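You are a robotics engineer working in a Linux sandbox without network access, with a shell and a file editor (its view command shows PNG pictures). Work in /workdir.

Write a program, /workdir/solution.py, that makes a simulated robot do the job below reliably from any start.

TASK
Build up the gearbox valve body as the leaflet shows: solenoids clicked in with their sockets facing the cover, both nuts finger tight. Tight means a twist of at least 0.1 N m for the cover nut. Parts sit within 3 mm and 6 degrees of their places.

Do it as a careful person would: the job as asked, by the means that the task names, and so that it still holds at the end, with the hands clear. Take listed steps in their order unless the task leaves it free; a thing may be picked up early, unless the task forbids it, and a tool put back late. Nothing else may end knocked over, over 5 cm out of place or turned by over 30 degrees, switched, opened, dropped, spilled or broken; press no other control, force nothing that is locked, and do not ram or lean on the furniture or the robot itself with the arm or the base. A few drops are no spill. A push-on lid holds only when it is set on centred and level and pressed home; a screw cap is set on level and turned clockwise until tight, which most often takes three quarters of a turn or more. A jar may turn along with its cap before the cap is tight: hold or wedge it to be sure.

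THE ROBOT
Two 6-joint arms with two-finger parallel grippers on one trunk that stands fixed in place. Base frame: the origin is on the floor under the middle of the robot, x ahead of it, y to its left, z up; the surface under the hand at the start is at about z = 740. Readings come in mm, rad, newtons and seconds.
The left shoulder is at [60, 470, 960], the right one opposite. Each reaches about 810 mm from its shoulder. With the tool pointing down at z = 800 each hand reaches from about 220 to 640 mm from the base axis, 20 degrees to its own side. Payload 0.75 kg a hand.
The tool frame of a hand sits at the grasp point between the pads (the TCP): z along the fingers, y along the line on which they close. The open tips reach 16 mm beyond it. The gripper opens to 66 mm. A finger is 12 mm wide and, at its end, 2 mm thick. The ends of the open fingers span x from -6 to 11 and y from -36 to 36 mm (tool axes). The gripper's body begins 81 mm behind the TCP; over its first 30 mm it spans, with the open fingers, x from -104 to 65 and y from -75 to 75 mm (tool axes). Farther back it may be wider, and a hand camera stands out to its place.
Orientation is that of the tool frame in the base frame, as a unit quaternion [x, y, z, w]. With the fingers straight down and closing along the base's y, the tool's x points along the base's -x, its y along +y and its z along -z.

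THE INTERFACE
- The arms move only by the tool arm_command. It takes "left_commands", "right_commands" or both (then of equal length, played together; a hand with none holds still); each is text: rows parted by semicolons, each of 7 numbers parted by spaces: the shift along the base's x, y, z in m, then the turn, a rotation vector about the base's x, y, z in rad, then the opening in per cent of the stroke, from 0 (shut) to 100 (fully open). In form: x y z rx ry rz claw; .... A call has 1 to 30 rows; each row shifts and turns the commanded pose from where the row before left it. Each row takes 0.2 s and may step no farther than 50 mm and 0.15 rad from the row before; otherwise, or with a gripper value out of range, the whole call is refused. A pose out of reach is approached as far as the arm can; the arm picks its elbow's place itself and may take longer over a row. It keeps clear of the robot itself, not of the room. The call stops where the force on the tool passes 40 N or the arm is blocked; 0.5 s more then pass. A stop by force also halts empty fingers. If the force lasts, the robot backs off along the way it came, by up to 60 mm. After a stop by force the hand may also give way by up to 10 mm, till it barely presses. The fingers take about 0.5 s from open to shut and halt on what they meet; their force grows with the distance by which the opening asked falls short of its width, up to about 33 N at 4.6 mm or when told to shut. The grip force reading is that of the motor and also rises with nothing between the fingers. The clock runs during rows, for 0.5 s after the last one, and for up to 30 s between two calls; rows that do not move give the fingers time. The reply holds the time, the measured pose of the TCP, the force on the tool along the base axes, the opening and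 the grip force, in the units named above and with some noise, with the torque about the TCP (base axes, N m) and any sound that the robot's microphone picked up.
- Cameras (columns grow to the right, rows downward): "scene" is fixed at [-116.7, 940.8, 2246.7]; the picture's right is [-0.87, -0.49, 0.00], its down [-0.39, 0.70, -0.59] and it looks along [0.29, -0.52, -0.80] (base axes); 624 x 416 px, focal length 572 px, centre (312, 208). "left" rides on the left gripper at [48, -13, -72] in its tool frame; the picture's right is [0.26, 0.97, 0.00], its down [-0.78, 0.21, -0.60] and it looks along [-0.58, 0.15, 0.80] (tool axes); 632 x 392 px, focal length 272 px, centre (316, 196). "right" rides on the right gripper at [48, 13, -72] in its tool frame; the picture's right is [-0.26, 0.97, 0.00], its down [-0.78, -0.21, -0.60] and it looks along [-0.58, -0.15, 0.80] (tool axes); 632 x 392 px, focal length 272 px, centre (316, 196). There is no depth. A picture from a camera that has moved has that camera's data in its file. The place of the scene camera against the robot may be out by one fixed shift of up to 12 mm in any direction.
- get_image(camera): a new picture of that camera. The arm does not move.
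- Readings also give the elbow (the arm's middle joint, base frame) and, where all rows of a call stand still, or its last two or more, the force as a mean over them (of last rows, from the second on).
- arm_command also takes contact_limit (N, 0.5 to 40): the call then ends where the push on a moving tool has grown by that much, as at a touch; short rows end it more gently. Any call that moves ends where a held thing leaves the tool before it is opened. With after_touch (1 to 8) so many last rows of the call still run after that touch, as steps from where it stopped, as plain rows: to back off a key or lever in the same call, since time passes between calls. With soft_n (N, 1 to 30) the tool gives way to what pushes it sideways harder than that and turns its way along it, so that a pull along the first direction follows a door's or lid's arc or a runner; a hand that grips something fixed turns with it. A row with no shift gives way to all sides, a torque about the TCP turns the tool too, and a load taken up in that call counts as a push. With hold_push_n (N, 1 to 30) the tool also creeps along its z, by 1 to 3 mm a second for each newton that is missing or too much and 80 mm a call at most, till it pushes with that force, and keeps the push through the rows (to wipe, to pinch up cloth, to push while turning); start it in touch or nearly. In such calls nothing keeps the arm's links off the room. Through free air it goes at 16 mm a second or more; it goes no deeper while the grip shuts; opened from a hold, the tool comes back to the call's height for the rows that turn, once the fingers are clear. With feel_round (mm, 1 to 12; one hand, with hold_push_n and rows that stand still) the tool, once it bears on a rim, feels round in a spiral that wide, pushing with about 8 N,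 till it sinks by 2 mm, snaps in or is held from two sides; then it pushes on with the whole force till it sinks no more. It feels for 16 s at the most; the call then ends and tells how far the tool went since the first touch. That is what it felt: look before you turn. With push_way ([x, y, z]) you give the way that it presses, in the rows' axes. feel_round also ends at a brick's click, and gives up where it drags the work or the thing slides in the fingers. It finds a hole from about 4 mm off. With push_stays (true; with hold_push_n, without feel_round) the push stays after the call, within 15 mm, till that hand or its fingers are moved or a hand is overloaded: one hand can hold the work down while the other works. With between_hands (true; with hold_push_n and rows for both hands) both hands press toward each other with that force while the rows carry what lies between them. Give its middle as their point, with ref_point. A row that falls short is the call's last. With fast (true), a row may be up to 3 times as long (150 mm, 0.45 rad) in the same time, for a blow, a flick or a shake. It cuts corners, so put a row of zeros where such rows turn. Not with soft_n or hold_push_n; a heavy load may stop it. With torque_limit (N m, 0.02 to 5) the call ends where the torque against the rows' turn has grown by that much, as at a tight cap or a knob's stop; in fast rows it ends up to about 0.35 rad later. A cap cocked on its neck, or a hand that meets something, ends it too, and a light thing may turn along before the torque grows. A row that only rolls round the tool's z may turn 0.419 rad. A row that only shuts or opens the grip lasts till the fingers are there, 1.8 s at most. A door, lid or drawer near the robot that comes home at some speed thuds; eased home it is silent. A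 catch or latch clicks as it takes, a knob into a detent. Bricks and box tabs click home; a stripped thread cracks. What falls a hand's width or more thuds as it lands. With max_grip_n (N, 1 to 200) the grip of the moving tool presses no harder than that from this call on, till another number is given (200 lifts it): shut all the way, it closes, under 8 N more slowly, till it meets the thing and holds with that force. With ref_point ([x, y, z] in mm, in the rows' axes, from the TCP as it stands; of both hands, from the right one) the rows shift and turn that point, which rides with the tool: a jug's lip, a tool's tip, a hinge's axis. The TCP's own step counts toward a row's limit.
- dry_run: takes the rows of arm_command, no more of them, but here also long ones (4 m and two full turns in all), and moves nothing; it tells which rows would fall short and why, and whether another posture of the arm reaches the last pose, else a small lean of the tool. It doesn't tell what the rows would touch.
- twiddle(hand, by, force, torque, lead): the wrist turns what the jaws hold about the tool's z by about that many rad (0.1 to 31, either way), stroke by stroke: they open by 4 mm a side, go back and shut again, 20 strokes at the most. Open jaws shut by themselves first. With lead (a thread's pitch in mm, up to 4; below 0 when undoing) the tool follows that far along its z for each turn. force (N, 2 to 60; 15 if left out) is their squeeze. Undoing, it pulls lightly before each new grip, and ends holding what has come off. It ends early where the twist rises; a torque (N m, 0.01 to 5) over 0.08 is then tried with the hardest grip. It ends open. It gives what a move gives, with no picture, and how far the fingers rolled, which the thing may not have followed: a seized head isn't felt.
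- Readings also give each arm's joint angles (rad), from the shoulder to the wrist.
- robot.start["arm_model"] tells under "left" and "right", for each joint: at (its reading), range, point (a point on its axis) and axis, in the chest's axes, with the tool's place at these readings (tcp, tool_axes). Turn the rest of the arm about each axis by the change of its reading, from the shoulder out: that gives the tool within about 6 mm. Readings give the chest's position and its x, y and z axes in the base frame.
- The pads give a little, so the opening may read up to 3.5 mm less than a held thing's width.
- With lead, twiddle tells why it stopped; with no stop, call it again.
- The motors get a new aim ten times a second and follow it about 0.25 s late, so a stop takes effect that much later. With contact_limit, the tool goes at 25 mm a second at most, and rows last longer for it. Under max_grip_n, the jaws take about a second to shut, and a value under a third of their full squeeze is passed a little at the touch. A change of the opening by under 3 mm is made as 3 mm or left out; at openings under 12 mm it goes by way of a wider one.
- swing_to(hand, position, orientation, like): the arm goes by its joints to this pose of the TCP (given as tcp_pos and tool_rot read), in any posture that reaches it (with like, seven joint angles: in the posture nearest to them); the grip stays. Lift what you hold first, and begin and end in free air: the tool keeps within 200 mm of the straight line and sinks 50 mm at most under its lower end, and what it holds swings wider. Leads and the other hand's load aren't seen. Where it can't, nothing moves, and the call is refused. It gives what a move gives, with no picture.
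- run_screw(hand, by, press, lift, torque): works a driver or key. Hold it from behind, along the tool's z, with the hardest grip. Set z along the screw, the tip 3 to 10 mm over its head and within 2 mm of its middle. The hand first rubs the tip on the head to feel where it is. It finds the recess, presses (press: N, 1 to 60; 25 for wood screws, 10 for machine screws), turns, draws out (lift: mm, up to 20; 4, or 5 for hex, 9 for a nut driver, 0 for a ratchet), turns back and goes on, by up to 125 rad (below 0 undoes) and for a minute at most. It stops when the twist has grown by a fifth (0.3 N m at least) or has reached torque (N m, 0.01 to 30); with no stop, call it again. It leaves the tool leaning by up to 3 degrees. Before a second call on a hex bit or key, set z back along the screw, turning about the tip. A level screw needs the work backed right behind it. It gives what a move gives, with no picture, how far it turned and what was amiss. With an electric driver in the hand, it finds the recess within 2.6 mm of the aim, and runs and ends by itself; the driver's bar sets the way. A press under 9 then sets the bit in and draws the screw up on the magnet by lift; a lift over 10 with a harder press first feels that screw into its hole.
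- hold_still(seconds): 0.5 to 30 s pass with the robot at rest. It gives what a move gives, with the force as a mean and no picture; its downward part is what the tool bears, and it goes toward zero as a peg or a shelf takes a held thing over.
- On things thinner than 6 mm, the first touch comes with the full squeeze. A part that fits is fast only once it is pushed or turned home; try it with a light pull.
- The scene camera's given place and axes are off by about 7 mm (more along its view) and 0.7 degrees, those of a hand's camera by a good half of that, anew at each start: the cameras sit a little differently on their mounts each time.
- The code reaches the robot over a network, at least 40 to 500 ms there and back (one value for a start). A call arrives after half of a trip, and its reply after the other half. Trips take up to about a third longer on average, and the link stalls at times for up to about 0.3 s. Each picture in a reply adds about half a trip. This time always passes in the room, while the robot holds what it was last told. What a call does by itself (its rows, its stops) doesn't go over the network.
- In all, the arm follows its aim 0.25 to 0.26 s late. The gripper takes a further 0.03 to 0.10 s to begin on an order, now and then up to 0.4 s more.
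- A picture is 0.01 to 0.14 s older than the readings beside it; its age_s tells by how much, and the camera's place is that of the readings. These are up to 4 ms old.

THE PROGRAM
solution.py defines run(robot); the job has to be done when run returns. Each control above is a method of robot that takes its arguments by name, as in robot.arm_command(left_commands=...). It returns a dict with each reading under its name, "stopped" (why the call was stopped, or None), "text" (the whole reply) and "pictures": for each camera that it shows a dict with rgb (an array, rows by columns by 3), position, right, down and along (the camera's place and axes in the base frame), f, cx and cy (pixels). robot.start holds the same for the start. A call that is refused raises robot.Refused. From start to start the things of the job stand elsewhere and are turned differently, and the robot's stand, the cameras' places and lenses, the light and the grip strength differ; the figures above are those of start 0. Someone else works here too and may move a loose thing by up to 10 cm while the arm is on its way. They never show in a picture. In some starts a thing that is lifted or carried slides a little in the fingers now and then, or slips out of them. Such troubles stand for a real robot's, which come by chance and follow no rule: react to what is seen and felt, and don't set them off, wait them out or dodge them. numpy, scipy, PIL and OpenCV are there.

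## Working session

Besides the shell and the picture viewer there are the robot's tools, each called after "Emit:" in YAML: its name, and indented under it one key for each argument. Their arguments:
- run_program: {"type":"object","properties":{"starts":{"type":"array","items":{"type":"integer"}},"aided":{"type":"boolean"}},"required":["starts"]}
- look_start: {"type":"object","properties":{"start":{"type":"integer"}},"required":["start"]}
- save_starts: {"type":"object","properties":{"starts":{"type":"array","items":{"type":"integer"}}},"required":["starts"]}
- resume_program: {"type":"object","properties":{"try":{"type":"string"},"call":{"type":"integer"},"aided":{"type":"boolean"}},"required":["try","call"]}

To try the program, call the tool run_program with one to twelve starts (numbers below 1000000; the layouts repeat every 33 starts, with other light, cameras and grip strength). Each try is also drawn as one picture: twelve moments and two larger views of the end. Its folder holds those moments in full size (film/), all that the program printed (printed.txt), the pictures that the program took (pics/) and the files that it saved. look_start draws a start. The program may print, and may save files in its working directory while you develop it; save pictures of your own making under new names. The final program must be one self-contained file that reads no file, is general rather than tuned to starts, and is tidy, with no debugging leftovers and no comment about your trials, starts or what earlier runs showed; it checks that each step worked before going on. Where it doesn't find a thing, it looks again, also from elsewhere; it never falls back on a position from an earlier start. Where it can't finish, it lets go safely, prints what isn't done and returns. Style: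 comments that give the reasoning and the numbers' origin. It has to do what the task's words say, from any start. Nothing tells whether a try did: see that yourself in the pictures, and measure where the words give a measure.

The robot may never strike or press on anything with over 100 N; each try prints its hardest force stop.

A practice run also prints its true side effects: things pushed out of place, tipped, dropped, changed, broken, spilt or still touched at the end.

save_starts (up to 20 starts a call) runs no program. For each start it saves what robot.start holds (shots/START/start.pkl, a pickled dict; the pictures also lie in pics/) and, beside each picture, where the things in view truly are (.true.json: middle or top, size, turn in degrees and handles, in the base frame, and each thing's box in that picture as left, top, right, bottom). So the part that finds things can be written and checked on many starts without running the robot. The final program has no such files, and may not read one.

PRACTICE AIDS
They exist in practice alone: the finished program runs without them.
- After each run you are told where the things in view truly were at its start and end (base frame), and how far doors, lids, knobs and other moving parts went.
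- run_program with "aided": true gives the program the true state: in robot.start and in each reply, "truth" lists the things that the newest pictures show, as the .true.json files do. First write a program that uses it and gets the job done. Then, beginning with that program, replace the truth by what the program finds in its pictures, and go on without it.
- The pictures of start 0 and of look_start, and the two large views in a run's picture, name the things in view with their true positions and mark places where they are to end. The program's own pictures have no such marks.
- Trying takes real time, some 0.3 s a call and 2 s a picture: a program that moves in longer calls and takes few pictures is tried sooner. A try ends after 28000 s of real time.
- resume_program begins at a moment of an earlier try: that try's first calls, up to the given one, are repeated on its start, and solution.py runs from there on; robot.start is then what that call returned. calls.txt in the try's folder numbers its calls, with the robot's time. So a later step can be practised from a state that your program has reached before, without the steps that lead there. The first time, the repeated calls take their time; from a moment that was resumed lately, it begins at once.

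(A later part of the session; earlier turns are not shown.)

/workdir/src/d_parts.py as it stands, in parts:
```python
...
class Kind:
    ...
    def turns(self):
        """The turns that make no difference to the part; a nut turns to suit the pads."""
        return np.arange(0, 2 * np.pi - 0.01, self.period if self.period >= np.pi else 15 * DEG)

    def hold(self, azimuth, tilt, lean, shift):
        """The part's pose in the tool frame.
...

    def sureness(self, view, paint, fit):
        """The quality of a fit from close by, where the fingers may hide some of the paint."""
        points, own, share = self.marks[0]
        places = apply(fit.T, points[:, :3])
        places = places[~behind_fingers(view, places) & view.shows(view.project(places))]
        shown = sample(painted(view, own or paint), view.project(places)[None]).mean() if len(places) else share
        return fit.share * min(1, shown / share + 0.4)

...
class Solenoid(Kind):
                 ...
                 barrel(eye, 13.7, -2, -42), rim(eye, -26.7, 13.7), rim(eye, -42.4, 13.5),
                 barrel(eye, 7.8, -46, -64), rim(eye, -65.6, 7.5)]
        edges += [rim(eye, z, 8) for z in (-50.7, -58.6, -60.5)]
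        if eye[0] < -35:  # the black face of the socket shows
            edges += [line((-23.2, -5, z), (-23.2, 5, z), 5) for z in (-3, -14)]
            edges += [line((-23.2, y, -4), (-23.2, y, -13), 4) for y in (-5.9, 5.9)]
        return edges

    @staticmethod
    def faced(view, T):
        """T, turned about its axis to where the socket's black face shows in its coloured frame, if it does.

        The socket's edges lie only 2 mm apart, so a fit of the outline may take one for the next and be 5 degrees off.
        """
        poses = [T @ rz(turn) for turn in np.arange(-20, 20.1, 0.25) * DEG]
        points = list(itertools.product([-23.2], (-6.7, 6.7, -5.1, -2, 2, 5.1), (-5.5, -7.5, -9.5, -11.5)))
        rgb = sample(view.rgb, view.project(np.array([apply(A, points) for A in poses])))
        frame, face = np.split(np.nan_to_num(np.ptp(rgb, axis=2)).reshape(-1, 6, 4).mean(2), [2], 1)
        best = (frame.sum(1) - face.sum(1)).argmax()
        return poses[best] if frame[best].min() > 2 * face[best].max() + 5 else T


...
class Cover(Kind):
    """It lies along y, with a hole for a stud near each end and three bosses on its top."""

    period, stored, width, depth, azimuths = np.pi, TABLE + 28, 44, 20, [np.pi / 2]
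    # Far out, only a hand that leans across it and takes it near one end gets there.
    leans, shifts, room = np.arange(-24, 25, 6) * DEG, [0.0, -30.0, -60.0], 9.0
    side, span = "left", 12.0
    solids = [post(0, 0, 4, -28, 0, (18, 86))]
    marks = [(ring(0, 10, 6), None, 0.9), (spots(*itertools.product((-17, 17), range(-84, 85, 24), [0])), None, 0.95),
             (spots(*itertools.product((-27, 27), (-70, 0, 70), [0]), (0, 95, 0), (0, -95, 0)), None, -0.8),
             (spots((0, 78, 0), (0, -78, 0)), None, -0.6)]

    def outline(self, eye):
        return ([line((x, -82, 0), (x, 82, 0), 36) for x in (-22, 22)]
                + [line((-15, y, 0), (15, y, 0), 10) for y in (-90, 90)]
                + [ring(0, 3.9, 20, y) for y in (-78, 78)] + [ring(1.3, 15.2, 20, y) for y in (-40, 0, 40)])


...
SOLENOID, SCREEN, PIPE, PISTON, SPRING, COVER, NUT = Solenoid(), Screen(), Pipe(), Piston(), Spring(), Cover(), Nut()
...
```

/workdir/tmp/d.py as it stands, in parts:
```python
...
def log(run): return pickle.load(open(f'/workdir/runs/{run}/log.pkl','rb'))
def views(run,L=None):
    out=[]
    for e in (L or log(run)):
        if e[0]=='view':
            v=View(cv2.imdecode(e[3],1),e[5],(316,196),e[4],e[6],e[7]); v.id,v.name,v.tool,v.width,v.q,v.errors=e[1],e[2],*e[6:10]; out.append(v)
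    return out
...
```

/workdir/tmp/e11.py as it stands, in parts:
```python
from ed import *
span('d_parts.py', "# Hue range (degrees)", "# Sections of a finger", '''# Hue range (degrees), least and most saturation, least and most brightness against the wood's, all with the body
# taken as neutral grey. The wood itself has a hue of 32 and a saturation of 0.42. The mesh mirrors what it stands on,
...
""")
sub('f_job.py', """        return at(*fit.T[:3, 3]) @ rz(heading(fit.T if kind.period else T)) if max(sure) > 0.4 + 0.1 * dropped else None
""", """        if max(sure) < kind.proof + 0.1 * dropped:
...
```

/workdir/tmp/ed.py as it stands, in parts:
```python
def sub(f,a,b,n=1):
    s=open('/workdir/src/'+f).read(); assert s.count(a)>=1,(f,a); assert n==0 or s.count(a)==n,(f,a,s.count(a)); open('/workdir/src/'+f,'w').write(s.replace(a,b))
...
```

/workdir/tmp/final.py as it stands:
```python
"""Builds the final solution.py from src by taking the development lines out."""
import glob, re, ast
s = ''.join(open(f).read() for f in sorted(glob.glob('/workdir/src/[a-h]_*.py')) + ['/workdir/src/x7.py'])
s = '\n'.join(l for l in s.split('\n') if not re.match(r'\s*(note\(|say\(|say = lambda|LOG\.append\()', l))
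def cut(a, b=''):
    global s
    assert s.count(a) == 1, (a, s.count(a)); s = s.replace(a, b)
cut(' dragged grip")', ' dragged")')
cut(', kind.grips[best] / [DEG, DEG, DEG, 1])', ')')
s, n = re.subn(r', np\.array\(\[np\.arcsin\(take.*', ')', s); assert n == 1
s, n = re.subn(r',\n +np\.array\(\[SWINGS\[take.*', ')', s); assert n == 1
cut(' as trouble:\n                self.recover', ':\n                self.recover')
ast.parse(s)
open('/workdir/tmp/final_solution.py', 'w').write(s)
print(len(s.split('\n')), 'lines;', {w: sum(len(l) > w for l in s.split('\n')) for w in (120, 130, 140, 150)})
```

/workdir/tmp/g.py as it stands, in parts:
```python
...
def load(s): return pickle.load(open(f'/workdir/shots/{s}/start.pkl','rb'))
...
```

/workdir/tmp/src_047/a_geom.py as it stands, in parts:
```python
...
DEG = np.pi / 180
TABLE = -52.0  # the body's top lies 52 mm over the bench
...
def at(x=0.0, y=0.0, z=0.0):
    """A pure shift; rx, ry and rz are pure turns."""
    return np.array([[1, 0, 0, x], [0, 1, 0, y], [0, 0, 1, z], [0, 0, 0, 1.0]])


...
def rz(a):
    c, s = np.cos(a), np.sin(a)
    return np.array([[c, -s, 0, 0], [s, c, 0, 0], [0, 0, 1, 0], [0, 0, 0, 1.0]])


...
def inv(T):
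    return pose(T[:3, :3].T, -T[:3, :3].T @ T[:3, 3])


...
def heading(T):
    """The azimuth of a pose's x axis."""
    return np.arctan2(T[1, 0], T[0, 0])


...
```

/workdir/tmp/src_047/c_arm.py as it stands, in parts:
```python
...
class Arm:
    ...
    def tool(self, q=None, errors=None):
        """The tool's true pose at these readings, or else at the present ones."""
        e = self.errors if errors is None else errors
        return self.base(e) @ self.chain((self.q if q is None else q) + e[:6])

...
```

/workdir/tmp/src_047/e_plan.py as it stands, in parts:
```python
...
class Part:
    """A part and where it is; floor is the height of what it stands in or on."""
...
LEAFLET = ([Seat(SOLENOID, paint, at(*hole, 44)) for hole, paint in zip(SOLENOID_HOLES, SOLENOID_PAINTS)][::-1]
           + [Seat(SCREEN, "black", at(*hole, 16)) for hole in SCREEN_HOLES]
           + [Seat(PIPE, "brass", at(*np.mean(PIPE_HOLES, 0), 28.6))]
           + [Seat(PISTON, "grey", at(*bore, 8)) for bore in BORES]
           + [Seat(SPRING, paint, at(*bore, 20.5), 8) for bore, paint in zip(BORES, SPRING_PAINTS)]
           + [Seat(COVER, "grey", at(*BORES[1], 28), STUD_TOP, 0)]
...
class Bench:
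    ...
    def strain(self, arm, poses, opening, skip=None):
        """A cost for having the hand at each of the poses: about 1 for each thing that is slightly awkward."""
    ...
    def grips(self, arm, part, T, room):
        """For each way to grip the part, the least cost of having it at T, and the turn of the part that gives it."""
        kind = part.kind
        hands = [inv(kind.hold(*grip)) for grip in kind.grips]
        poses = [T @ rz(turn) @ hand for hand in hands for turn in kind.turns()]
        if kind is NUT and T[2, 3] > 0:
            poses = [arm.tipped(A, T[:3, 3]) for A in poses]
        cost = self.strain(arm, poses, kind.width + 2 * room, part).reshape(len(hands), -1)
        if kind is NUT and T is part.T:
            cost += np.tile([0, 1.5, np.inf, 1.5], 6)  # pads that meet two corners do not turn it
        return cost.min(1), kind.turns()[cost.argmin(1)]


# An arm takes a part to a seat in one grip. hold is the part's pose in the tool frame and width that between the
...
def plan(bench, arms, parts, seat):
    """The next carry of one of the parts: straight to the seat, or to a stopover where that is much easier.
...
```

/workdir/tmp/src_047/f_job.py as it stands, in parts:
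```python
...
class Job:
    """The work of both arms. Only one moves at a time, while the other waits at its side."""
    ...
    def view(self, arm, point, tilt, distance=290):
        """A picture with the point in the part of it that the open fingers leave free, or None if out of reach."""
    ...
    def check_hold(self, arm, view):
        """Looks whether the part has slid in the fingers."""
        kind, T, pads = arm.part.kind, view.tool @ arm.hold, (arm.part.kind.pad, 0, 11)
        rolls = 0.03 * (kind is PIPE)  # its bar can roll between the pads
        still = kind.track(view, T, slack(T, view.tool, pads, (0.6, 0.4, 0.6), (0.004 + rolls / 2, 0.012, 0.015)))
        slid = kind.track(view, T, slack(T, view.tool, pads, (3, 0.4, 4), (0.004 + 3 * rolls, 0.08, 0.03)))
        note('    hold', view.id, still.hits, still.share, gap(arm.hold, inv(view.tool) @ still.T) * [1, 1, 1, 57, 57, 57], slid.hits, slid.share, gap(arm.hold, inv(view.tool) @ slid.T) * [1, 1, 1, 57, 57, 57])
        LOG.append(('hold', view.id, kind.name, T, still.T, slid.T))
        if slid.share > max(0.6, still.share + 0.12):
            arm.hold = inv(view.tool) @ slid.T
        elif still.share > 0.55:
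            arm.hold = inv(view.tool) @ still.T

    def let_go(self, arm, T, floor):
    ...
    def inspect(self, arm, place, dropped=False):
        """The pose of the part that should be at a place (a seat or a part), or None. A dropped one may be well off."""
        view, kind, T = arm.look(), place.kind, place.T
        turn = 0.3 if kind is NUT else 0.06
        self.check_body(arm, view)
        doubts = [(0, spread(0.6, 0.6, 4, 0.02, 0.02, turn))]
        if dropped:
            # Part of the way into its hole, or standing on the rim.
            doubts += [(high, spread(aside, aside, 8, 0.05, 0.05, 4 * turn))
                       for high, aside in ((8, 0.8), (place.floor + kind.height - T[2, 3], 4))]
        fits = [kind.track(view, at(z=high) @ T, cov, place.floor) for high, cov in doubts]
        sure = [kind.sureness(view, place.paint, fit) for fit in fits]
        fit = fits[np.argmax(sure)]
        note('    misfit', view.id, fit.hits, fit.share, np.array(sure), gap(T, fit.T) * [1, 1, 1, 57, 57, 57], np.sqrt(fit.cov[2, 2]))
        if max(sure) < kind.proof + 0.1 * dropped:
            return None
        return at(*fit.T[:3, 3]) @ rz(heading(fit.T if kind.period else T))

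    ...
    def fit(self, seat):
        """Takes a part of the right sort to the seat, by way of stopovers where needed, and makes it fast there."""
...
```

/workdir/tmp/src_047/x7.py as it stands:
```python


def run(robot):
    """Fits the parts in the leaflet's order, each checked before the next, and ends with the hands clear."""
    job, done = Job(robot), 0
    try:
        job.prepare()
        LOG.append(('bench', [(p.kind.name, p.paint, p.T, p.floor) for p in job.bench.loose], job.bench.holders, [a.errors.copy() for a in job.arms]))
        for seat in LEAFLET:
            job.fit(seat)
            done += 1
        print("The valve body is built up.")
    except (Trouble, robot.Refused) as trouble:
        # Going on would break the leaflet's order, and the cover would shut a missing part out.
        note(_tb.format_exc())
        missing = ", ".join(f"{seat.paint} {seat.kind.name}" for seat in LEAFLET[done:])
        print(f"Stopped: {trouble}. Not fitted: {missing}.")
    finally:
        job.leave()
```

View /workdir/tmp/a.png

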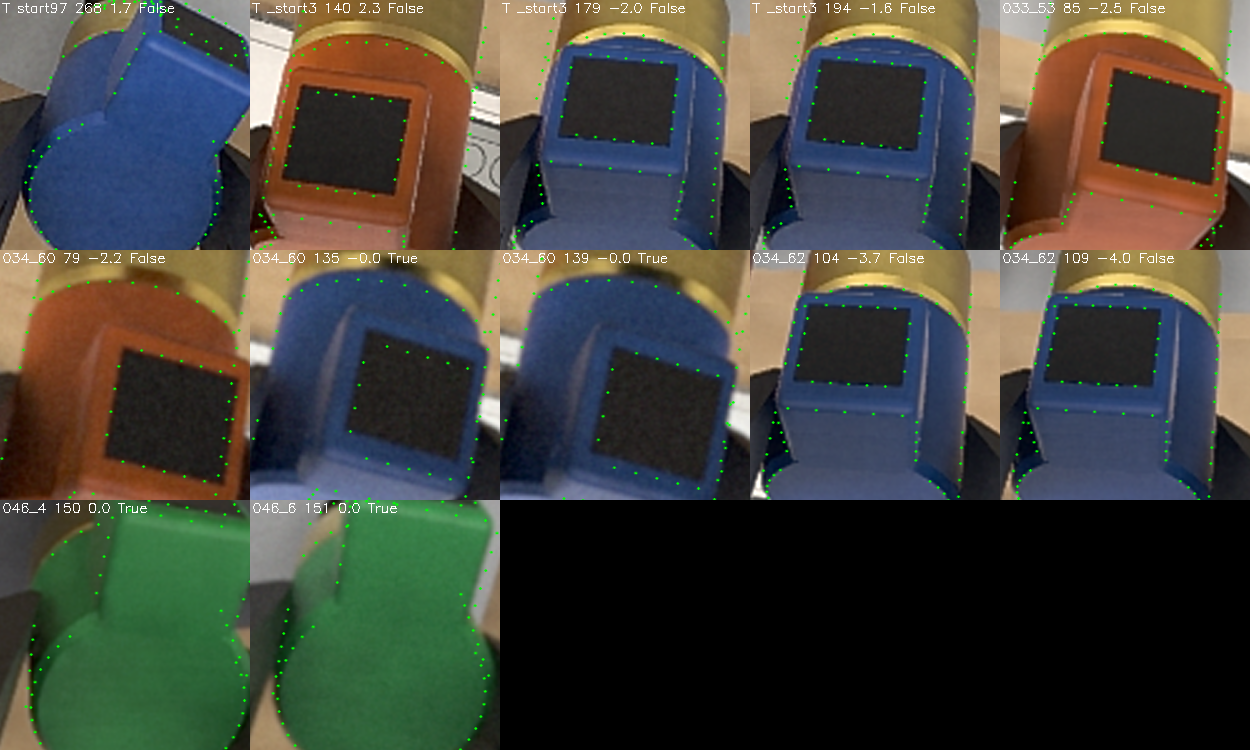

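```bash
cd /workdir/tmp; python3 - <<'E'
from ed import sub
sub('d_parts.py', """    @staticmethod
    def faced(view, T):
        \"\"\"T, turned about its axis to where""", """    def faced(self, view, T):
        \"\"\"T, turned about its axis to where""")
sub('d_parts.py', "frame[best].min() > 2 * face[best].max() + 5", "frame[best].min() > 1.5 * face[best].max() + 3")
sub('d_parts.py', """    def sureness(self, view, paint, fit):
""", """    def faced(self, view, T):
        \"\"\"T, with its turn set right if the part has a face to tell it by.\"\"\"
        return T

    def sureness(self, view, paint, fit):
""")
sub('f_job.py', """        \"\"\"Looks whether the part has slid in the fingers.\"\"\"
        kind, T, pads = arm.part.kind, view.tool @ arm.hold, (arm.part.kind.pad, 0, 11)
""", """        \"\"\"Looks whether the part has slid or turned in the fingers. Once clicked in, a solenoid no longer turns.\"\"\"
        kind = arm.part.kind
        T, pads = kind.faced(view, view.tool @ arm.hold), (kind.pad, 0, 11)
""")
sub('f_job.py', """            arm.hold = inv(view.tool) @ slid.T
        elif still.share > 0.55:
            arm.hold = inv(view.tool) @ still.T
""", """            T = slid.T
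        elif still.share > 0.55:
            T = still.T
        arm.hold = inv(view.tool) @ kind.faced(view, T)
        LOG.append(('held', view.id, kind.name, view.tool @ arm.hold))
""")
sub('f_job.py', "        return at(*fit.T[:3, 3]) @ rz(heading(fit.T if kind.period else T))", "        return at(*fit.T[:3, 3]) @ rz(heading(kind.faced(view, fit.T) if kind.period else T))")
E
cat > y5.py <<'E'
from d import *
import types
LOG=[]; note=lambda *a:0
def held(v,T):
    arm=types.SimpleNamespace(part=types.SimpleNamespace(kind=SOLENOID),hold=inv(v.tool)@T); Job.check_hold(None,arm,v); return v.tool@arm.hold
D=pickle.load(open('y2.pkl','rb')); rng=np.random.default_rng(0)
VV=[views(run,[e])[0] for run,e,_,_ in D]
for off,dz in ((0,0),(7,0),(14,0),(7,4)):
    E=np.array([heading(held(v,Ts[0]@at(z=dz)@rz(off*DEG*rng.choice([-1,1]))))/DEG-yaw for v,(run,e,Ts,yaw) in zip(VV,D)])
    print(off,dz,E.mean().round(2),E.std().round(2),np.sort(abs(E))[-6:])
# released
for run,ids in (('048_start3',{161:(0,14),207:(1,8),286:(2,4),334:(3,-6),403:(4,-11),483:(5,-1)}),('048_start97',{96:(0,14),126:(1,-6),306:(2,0),334:(3,5),382:(4,-10),443:(5,0)})):
    for v in views(run,[e for e in log(run) if e[0]=='view' and e[1] in ids]):
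        k,yaw=ids[v.id]; arm=types.SimpleNamespace(look=lambda:v); job=types.SimpleNamespace(check_body=lambda a,b:0)
        T=Job.inspect(job,arm,LEAFLET[k]); print(yaw,None if T is None else round(heading(T)/DEG,1),end=' | ')
E
python3 y5.py
```

```text
Traceback (most recent call last):
  File "/workdir/tmp/y5.py", line 9, in <module>
    E=np.array([heading(held(v,Ts[0]@at(z=dz)@rz(off*DEG*rng.choice([-1,1]))))/DEG-yaw for v,(run,e,Ts,yaw) in zip(VV,D)])
                        ~~~~^^^^^^^^^^^^^^^^^^^^^^^^^^^^^^^^^^^^^^^^^^^^^^^^^
  File "/workdir/tmp/y5.py", line 5, in held
    arm=types.SimpleNamespace(part=types.SimpleNamespace(kind=SOLENOID),hold=inv(v.tool)@T); Job.check_hold(None,arm,v); return v.tool@arm.hold
                                                                                             ~~~~~~~~~~~~~~^^^^^^^^^^^^
  File "/workdir/src/f_job.py", line 237, in check_hold
    note('    hold', view.id, still.hits, still.share, gap(arm.hold, inv(view.tool) @ still.T) * [1, 1, 1, 57, 57, 57], slid.hits, slid.share, gap(arm.hold, inv(view.tool) @ slid.T) * [1, 1, 1, 57, 57, 57])
    ^^^^
NameError: name 'note' is not defined. Did you mean: 'None'?
```

```bash
cd /workdir/tmp; sed -i 's/^LOG=\[\]; note=lambda \*a:0/import d as _d; _d.LOG=[]; _d.note=lambda *a:0/' y5.py; python3 y5.py
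```

```text
0 0 0.1 0.39 [0.9  0.94 1.03 1.13 1.22 1.29]
7 0 0.1 0.39 [0.9  0.94 1.03 1.13 1.22 1.29]
14 0 0.24 1.35 [ 0.94  1.03  1.13  1.22  1.29 12.75]
7 4 0.07 1.0 [0.8  0.81 0.84 0.87 5.89 7.04]
14 13.8 | 8 8.4 | 4 4.5 | -6 -5.8 | -11 -9.7 | -1 -0.5 | 14 None | -6 -5.9 | 0 -0.3 | 5 4.6 | -10 -10.0 | 0 -0.0 | 
```

```bash
cd /workdir/tmp; sed -n '/^class Bench/,/def strain/p' ../src/e_plan.py | head -50; grep -n "^class Pipe" -A10 ../src/d_parts.py; cat > y6.py <<'E'
from d import *
import types
K={k.name:k for k in (SOLENOID,SCREEN,PIPE,PISTON,SPRING,COVER,NUT)}
for d in sorted(glob.glob('/workdir/runs/03[1345]*/log.pkl')):
    run=d.split('/')[-2]; L=log(run); b=[e for e in L if e[0]=='bench']
    if not b: continue
    b=b[0]; r=[e for e in L if e[0]=='call' and 'left_tcp_pos' in e[4] and 'right_tcp_pos' in e[4]][0][4]
    job=Job(types.SimpleNamespace(start=r))
    for a,e in zip(job.arms,b[3]): a.errors=e
    bench=job.bench; bench.holders=b[2]
    bench.loose=[Part(K[n],p,T,f) for n,p,T,f in b[1] if n in('cover','nut')]
    bench.fitted=[Part(s.kind,s.paint,s.T,s.floor) for s in LEAFLET[:15]]
    c=[p for p in bench.loose if p.kind is COVER]
    if not c: continue
    c=c[0]; arm=job.arms[0]; seat=LEAFLET[15]; H=inv(COVER.hold(np.pi/2,0,0,0))
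    T=c.T@rz(np.pi*(abs(heading(c.T))>np.pi/2))
    print(run,T[:2,3],round(heading(T)/DEG),'seat',bench.strain(arm,[seat.T@rz(t)@H for t in (0,np.pi)],62,c),'start',bench.strain(arm,[T@rz(t)@H for t in (0,np.pi)],62,c))
E
python3 y6.py
```

```text
class Bench:
    """The things on the bench, as far as they are known."""

    def __init__(self):
        self.loose, self.fitted, self.holders, self.holes = [], [], [], []  # holes are those vacated in the holders
        self.shunned, self.doubted = [], []  # hand poses that led to a mishap; sightings that did not hold

    def add_holder(self, parts):
        """The holder that these parts stand in is a block that reaches 14 or 20 mm beyond their feet."""
        points, floor = np.vstack([apply(part.T, part.kind.points) for part in parts]), parts[0].floor
        middle, sides, turn = cv2.minAreaRect(points[points[:, 2] < floor - 5, :2].astype(np.float32))
        half = np.array(sides) / 2 + (20 if parts[0].kind is SOLENOID else 14)
        self.holders.append((at(*middle, floor) @ rz(turn * DEG), [post(0, 0, 3, TABLE - floor, 0, half - 3)]))

    def clearance(self, points, skip=None, body=BODY):
        """How far the points keep from everything but skip."""
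        flat = points.reshape(-1, 3)
        gaps = distances(flat, body)
        parts = [(part.T, part.kind.solids) for part in self.loose + self.fitted if part is not skip]
        for T, solids in parts + self.holders:
            near = np.flatnonzero((flat[:, 2] < T[2, 3] + 40) & (abs(flat[:, :2] - T[:2, 3]).max(1) < 130))
            gaps[near] = np.minimum(gaps[near], distances(apply(inv(T), flat[near]), solids))
        return gaps.reshape(points.shape[:-1])

    def vacant(self, seat, skip):
        return self.clearance(apply(seat.T, [(0, 0, -5)]), skip)[0] > 12

    def rests(self, kind, stray):
        """The ways that a part may rest, as the arguments for Kind.find: where it is stored, or else anywhere."""
        floors = {TABLE, 0.0, *(T[2, 3] for T, _ in self.holders),
                  *(COVER.height for part in self.fitted if part.kind is COVER)}
        yield kind, kind.stored, kind.floor, None
        for shape, floor in itertools.product((kind, *kind.fallen) if stray else (), floors):
            if (shape, floor + shape.height) != (kind, kind.stored):
                yield shape, floor + shape.height, floor, self.clearance if floor > TABLE else None

    def hides(self, view, places):
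        """Which places on the body the fingers or a part hide."""
        rays = places[:, None] + (view.T[:3, 3] - places)[:, None] / view.T[2, 3] * np.arange(2, 48, 4.0)[:, None]
        return behind_fingers(view, places) | (self.clearance(rays, body=BODY[3:]).min(1) < 1.5)

    def strain(self, arm, poses, opening, skip=None):
275:class Pipe(Kind):
276-    """A bow with its feet 44 mm apart along y."""
277-
278-    period, stored, floor, width, depth, azimuths = np.pi, TABLE + 59, TABLE + 18, 10, 11.5, [np.pi / 2]
279-    push, span, stands = 12.0, 14.0, False
280-    solids = [post(0, 0, 5, -10, 0, (0, 22)), post(0, -22, 5, -53, 0), post(0, 22, 5, -53, 0)]
281-    marks = [(ring(-5, 2, 6), None, 0.3),
282-             (spots(*itertools.product((-2, 2), range(-14, 15, 4), [-5]),
283-                    *itertools.product((-2, 2), (-22, 22), (-13, -20, -27))), None, 0.7),
284-             (spots(*itertools.product((-9, 9), (-10, 0, 10), [-5]), (0, 33, -5), (0, -33, -5)), None, -0.8)]
285-Traceback (most recent call last):
  File "/workdir/tmp/y6.py", line 17, in <module>
    print(run,T[:2,3],round(heading(T)/DEG),'seat',bench.strain(arm,[seat.T@rz(t)@H for t in (0,np.pi)],62,c),'start',bench.strain(arm,[T@rz(t)@H for t in (0,np.pi)],62,c))
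                                                   ~~~~~~~~~~~~^^^^^^^^^^^^^^^^^^^^^^^^^^^^^^^^^^^^^^^^^^^^^^
  File "/workdir/src/e_plan.py", line 144, in strain
    fingers = self.clearance(fingers, skip).min(1)
              ~~~~~~~~~~~~~~^^^^^^^^^^^^^^^
  File "/workdir/src/e_plan.py", line 106, in clearance
    for T, solids in parts + self.holders:
        ^^^^^^^^^
ValueError: too many values to unpack (expected 2)
```

```bash
cd /workdir/tmp; sed -i 's/bench.holders=b\[2\]/bench.holders=[h[:2] for h in b[2] if len(h)==2]/' y6.py; python3 y6.py
```

```text
031_start28 [121.76 251.52] 0 seat [1.43 0.14] start [0.94 0.49]
031_start33 [115.98 254.58] -14 seat [1.29 0.18] start [0.86 0.88]
031_start37 [153.98 287.65] 21 seat [1.34 0.17] start [inf inf]
031_start39 [ 55.   345.24] -10 seat [1.36 0.16] start [0.58 0.65]
031_start42 [151.33 292.17] -29 seat [1.37 0.15] start [inf inf]
031_start7 [176.15 153.04] 10 seat [7.54  inf] start [inf inf]
033_start43 [ 99.62 314.35] -32 seat [1.29 0.18] start [0.31 1.  ]
033_start45 [178.17 157.58] 1 seat [inf inf] start [inf inf]
033_start46 [182.92 188.84] 22 seat [1.35 0.16] start [inf inf]
033_start51 [ 34.24 266.68] 11 seat [1.46 0.13] start [1.14 0.25]
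033_start53 [147.32 296.86] -38 seat [inf inf] start [inf inf]
034_start56 [125.1  257.34] -9 seat [inf inf] start [inf inf]
034_start57 [161.49 308.91] 29 seat [1.32 0.17] start [ 5.94 10.21]
034_start60 [160.12 314.42] 22 seat [inf inf] start [inf inf]
034_start62 [156.31 189.67] 28 seat [1.28 0.19] start [inf inf]
034_start65 [170.56 286.96] 0 seat [1.26 0.2 ] start [inf inf]
034_start66 [116.57 254.56] -14 seat [1.29 0.18] start [0.88 0.91]
035_start73 [173.23 153.88] 10 seat [7.26  inf] start [inf inf]
035_start74 [164.49 246.27] -8 seat [1.27 0.19] start [inf inf]
035_start79 [184.54 188.43] 22 seat [1.36 0.16] start [inf inf]
```

```bash
cd /workdir/tmp; grep -n "\.azimuths" ../src/[a-f]_*.py; python3 - <<'E'
from ed import sub
sub('d_parts.py', "np.pi, TABLE + 28, 44, 20, [np.pi / 2]", "np.pi, TABLE + 28, 44, 20, [np.pi / 2, -np.pi / 2]")
sub('e_plan.py', """# pads that meet two corners do not turn it
""", """# pads that meet two corners do not turn it
        if kind is COVER:  # it is long and heavy, so it is better not swung end for end
            cost += 3 * (np.cos(heading(T) + kind.turns()) < 0)
""")
E
cat >> y6.py <<'E'
    t0=time.time()
    try:
        for k in range(3):
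            carry=plan(bench,job.arms,[c],seat)
            print('    ',carry.arm.name,round(carry.cost,1),'drag' if carry.dragged else 'seat',round((heading(c.T@carry.first)-heading(carry.seat.T@carry.last))/DEG)%360,round(time.time()-t0,1),end='')
            if not carry.dragged: break
            c.T=carry.seat.T; c.stops+=1
    except Exception as e: print(e)
    print()
E
sed -i "s/^    print(run,T.*/    print(run,T[:2,3],round(heading(T)\/DEG),end='')/; s/^import types/import types, d as _d; _d.LOG=[]; _d.note=lambda *a:0/" y6.py; python3 y6.py
```

```text
../src/d_parts.py:115:        self.grips = np.array(list(itertools.product(self.azimuths, TILTS, self.leans, self.shifts)))
031_start28 [121.76 251.52] 0     left 0.6 seat 0 2.1
031_start33 [115.98 254.58] -14     left 1.1 seat 346 2.1
031_start37 [153.98 287.65] 21     left 6.5 drag 0 30.3     left 0.4 seat 21 32.4
031_start39 [ 55.   345.24] -10     left 0.8 seat 350 2.2
031_start42 [151.33 292.17] -29     left 7.4 drag 0 30.2     left 1.0 seat 331 32.3
031_start7 [176.15 153.04] 10     left 14.2 drag 0 14.6     left 1.1 seat 10 16.4
033_start43 [ 99.62 314.35] -32     left 1.2 seat 328 2.3
033_start45 [178.17 157.58] 1     left 18.1 drag 0 13.9     left 1.5 seat 1 16.1
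033_start46 [182.92 188.84] 22     left 8.0 drag 0 16.2     left 0.4 seat 22 18.3
033_start51 [ 34.24 266.68] 11     left 0.4 seat 11 2.3
033_start53 [147.32 296.86] -38     left 9.1 drag 0 13.9     left 2.1 seat 322 16.2
034_start56 [125.1  257.34] -9     left 8.0 drag 0 14.6     left 1.5 seat 351 16.9
034_start57 [161.49 308.91] 29     left 5.8 drag 0 30.5     left 0.5 seat 29 32.6
034_start60 [160.12 314.42] 22     left 7.5 drag 0 26.5     left 1.3 seat 22 28.6
034_start62 [156.31 189.67] 28     left 7.0 drag 0 17.1     left 0.3 seat 28 19.2
034_start65 [170.56 286.96] 0     left 8.2 drag 0 21.7     left 0.9 seat 0 23.7
034_start66 [116.57 254.56] -14     left 1.1 seat 346 1.9
035_start73 [173.23 153.88] 10     left 13.9 drag 0 14.8     left 1.1 seat 10 16.9
035_start74 [164.49 246.27] -8     left 7.8 drag 0 17.4     left 0.8 seat 352 19.6
035_start79 [184.54 188.43] 22     left 8.2 drag 0 16.0     left 0.5 seat 22 18.0
```

```bash
cd /workdir/tmp; python3 final.py; python3 unused.py | head -4; python3 -m py_compile final_solution.py; diff solution_047.py final_solution.py; cp final_solution.py ../solution.py; cp final_solution.py solution_050.py; rm -rf src_050; cp -r ../src src_050; md5sum ../solution.py
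```

```text
1983 lines; {120: 0, 130: 0, 140: 0, 150: 0}
unused local faced {'view'}
unused local outline {'eye'}
unused def run
attrs never read set()
816a817,820
>     def faced(self, view, T):
>         """T, with its turn set right if the part has a face to tell it by."""
>         return T
> 
882a887,898
>     def faced(self, view, T):
>         """T, turned about its axis to where the socket's black face shows in its coloured frame, if it does.
> 
>         The socket's edges lie only 2 mm apart, so a fit of the outline may take one for the next and be 5 degrees off.
>         """
>         poses = [T @ rz(turn) for turn in np.arange(-20, 20.1, 0.25) * DEG]
>         points = list(itertools.product([-23.2], (-6.7, 6.7, -5.1, -2, 2, 5.1), (-5.5, -7.5, -9.5, -11.5)))
>         rgb = sample(view.rgb, view.project(np.array([apply(A, points) for A in poses])))
>         frame, face = np.split(np.nan_to_num(np.ptp(rgb, axis=2)).reshape(-1, 6, 4).mean(2), [2], 1)
>         best = (frame.sum(1) - face.sum(1)).argmax()
>         return poses[best] if frame[best].min() > 1.5 * face[best].max() + 3 else T
> 
945c961
<     period, stored, width, depth, azimuths = np.pi, TABLE + 28, 44, 20, [np.pi / 2]
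---
>     period, stored, width, depth, azimuths = np.pi, TABLE + 28, 44, 20, [np.pi / 2, -np.pi / 2]
1193a1210,1211
>         if kind is COVER:  # it is long and heavy, so it is better not swung end for end
>             cost += 3 * (np.cos(heading(T) + kind.turns()) < 0)
1572,1573c1590,1592
<         """Looks whether the part has slid in the fingers."""
<         kind, T, pads = arm.part.kind, view.tool @ arm.hold, (arm.part.kind.pad, 0, 11)
---
>         """Looks whether the part has slid or turned in the fingers. Once clicked in, a solenoid no longer turns."""
>         kind = arm.part.kind
>         T, pads = kind.faced(view, view.tool @ arm.hold), (kind.pad, 0, 11)
1578c1597
<             arm.hold = inv(view.tool) @ slid.T
---
>             T = slid.T
1580c1599,1600
<             arm.hold = inv(view.tool) @ still.T
---
>             T = still.T
>         arm.hold = inv(view.tool) @ kind.faced(view, T)
1702c1722
<         return at(*fit.T[:3, 3]) @ rz(heading(fit.T if kind.period else T))
---
>         return at(*fit.T[:3, 3]) @ rz(heading(kind.faced(view, fit.T) if kind.period else T))
2df9fb09c9906ddf9b36c94c7aa7d2e1  ../solution.py
```

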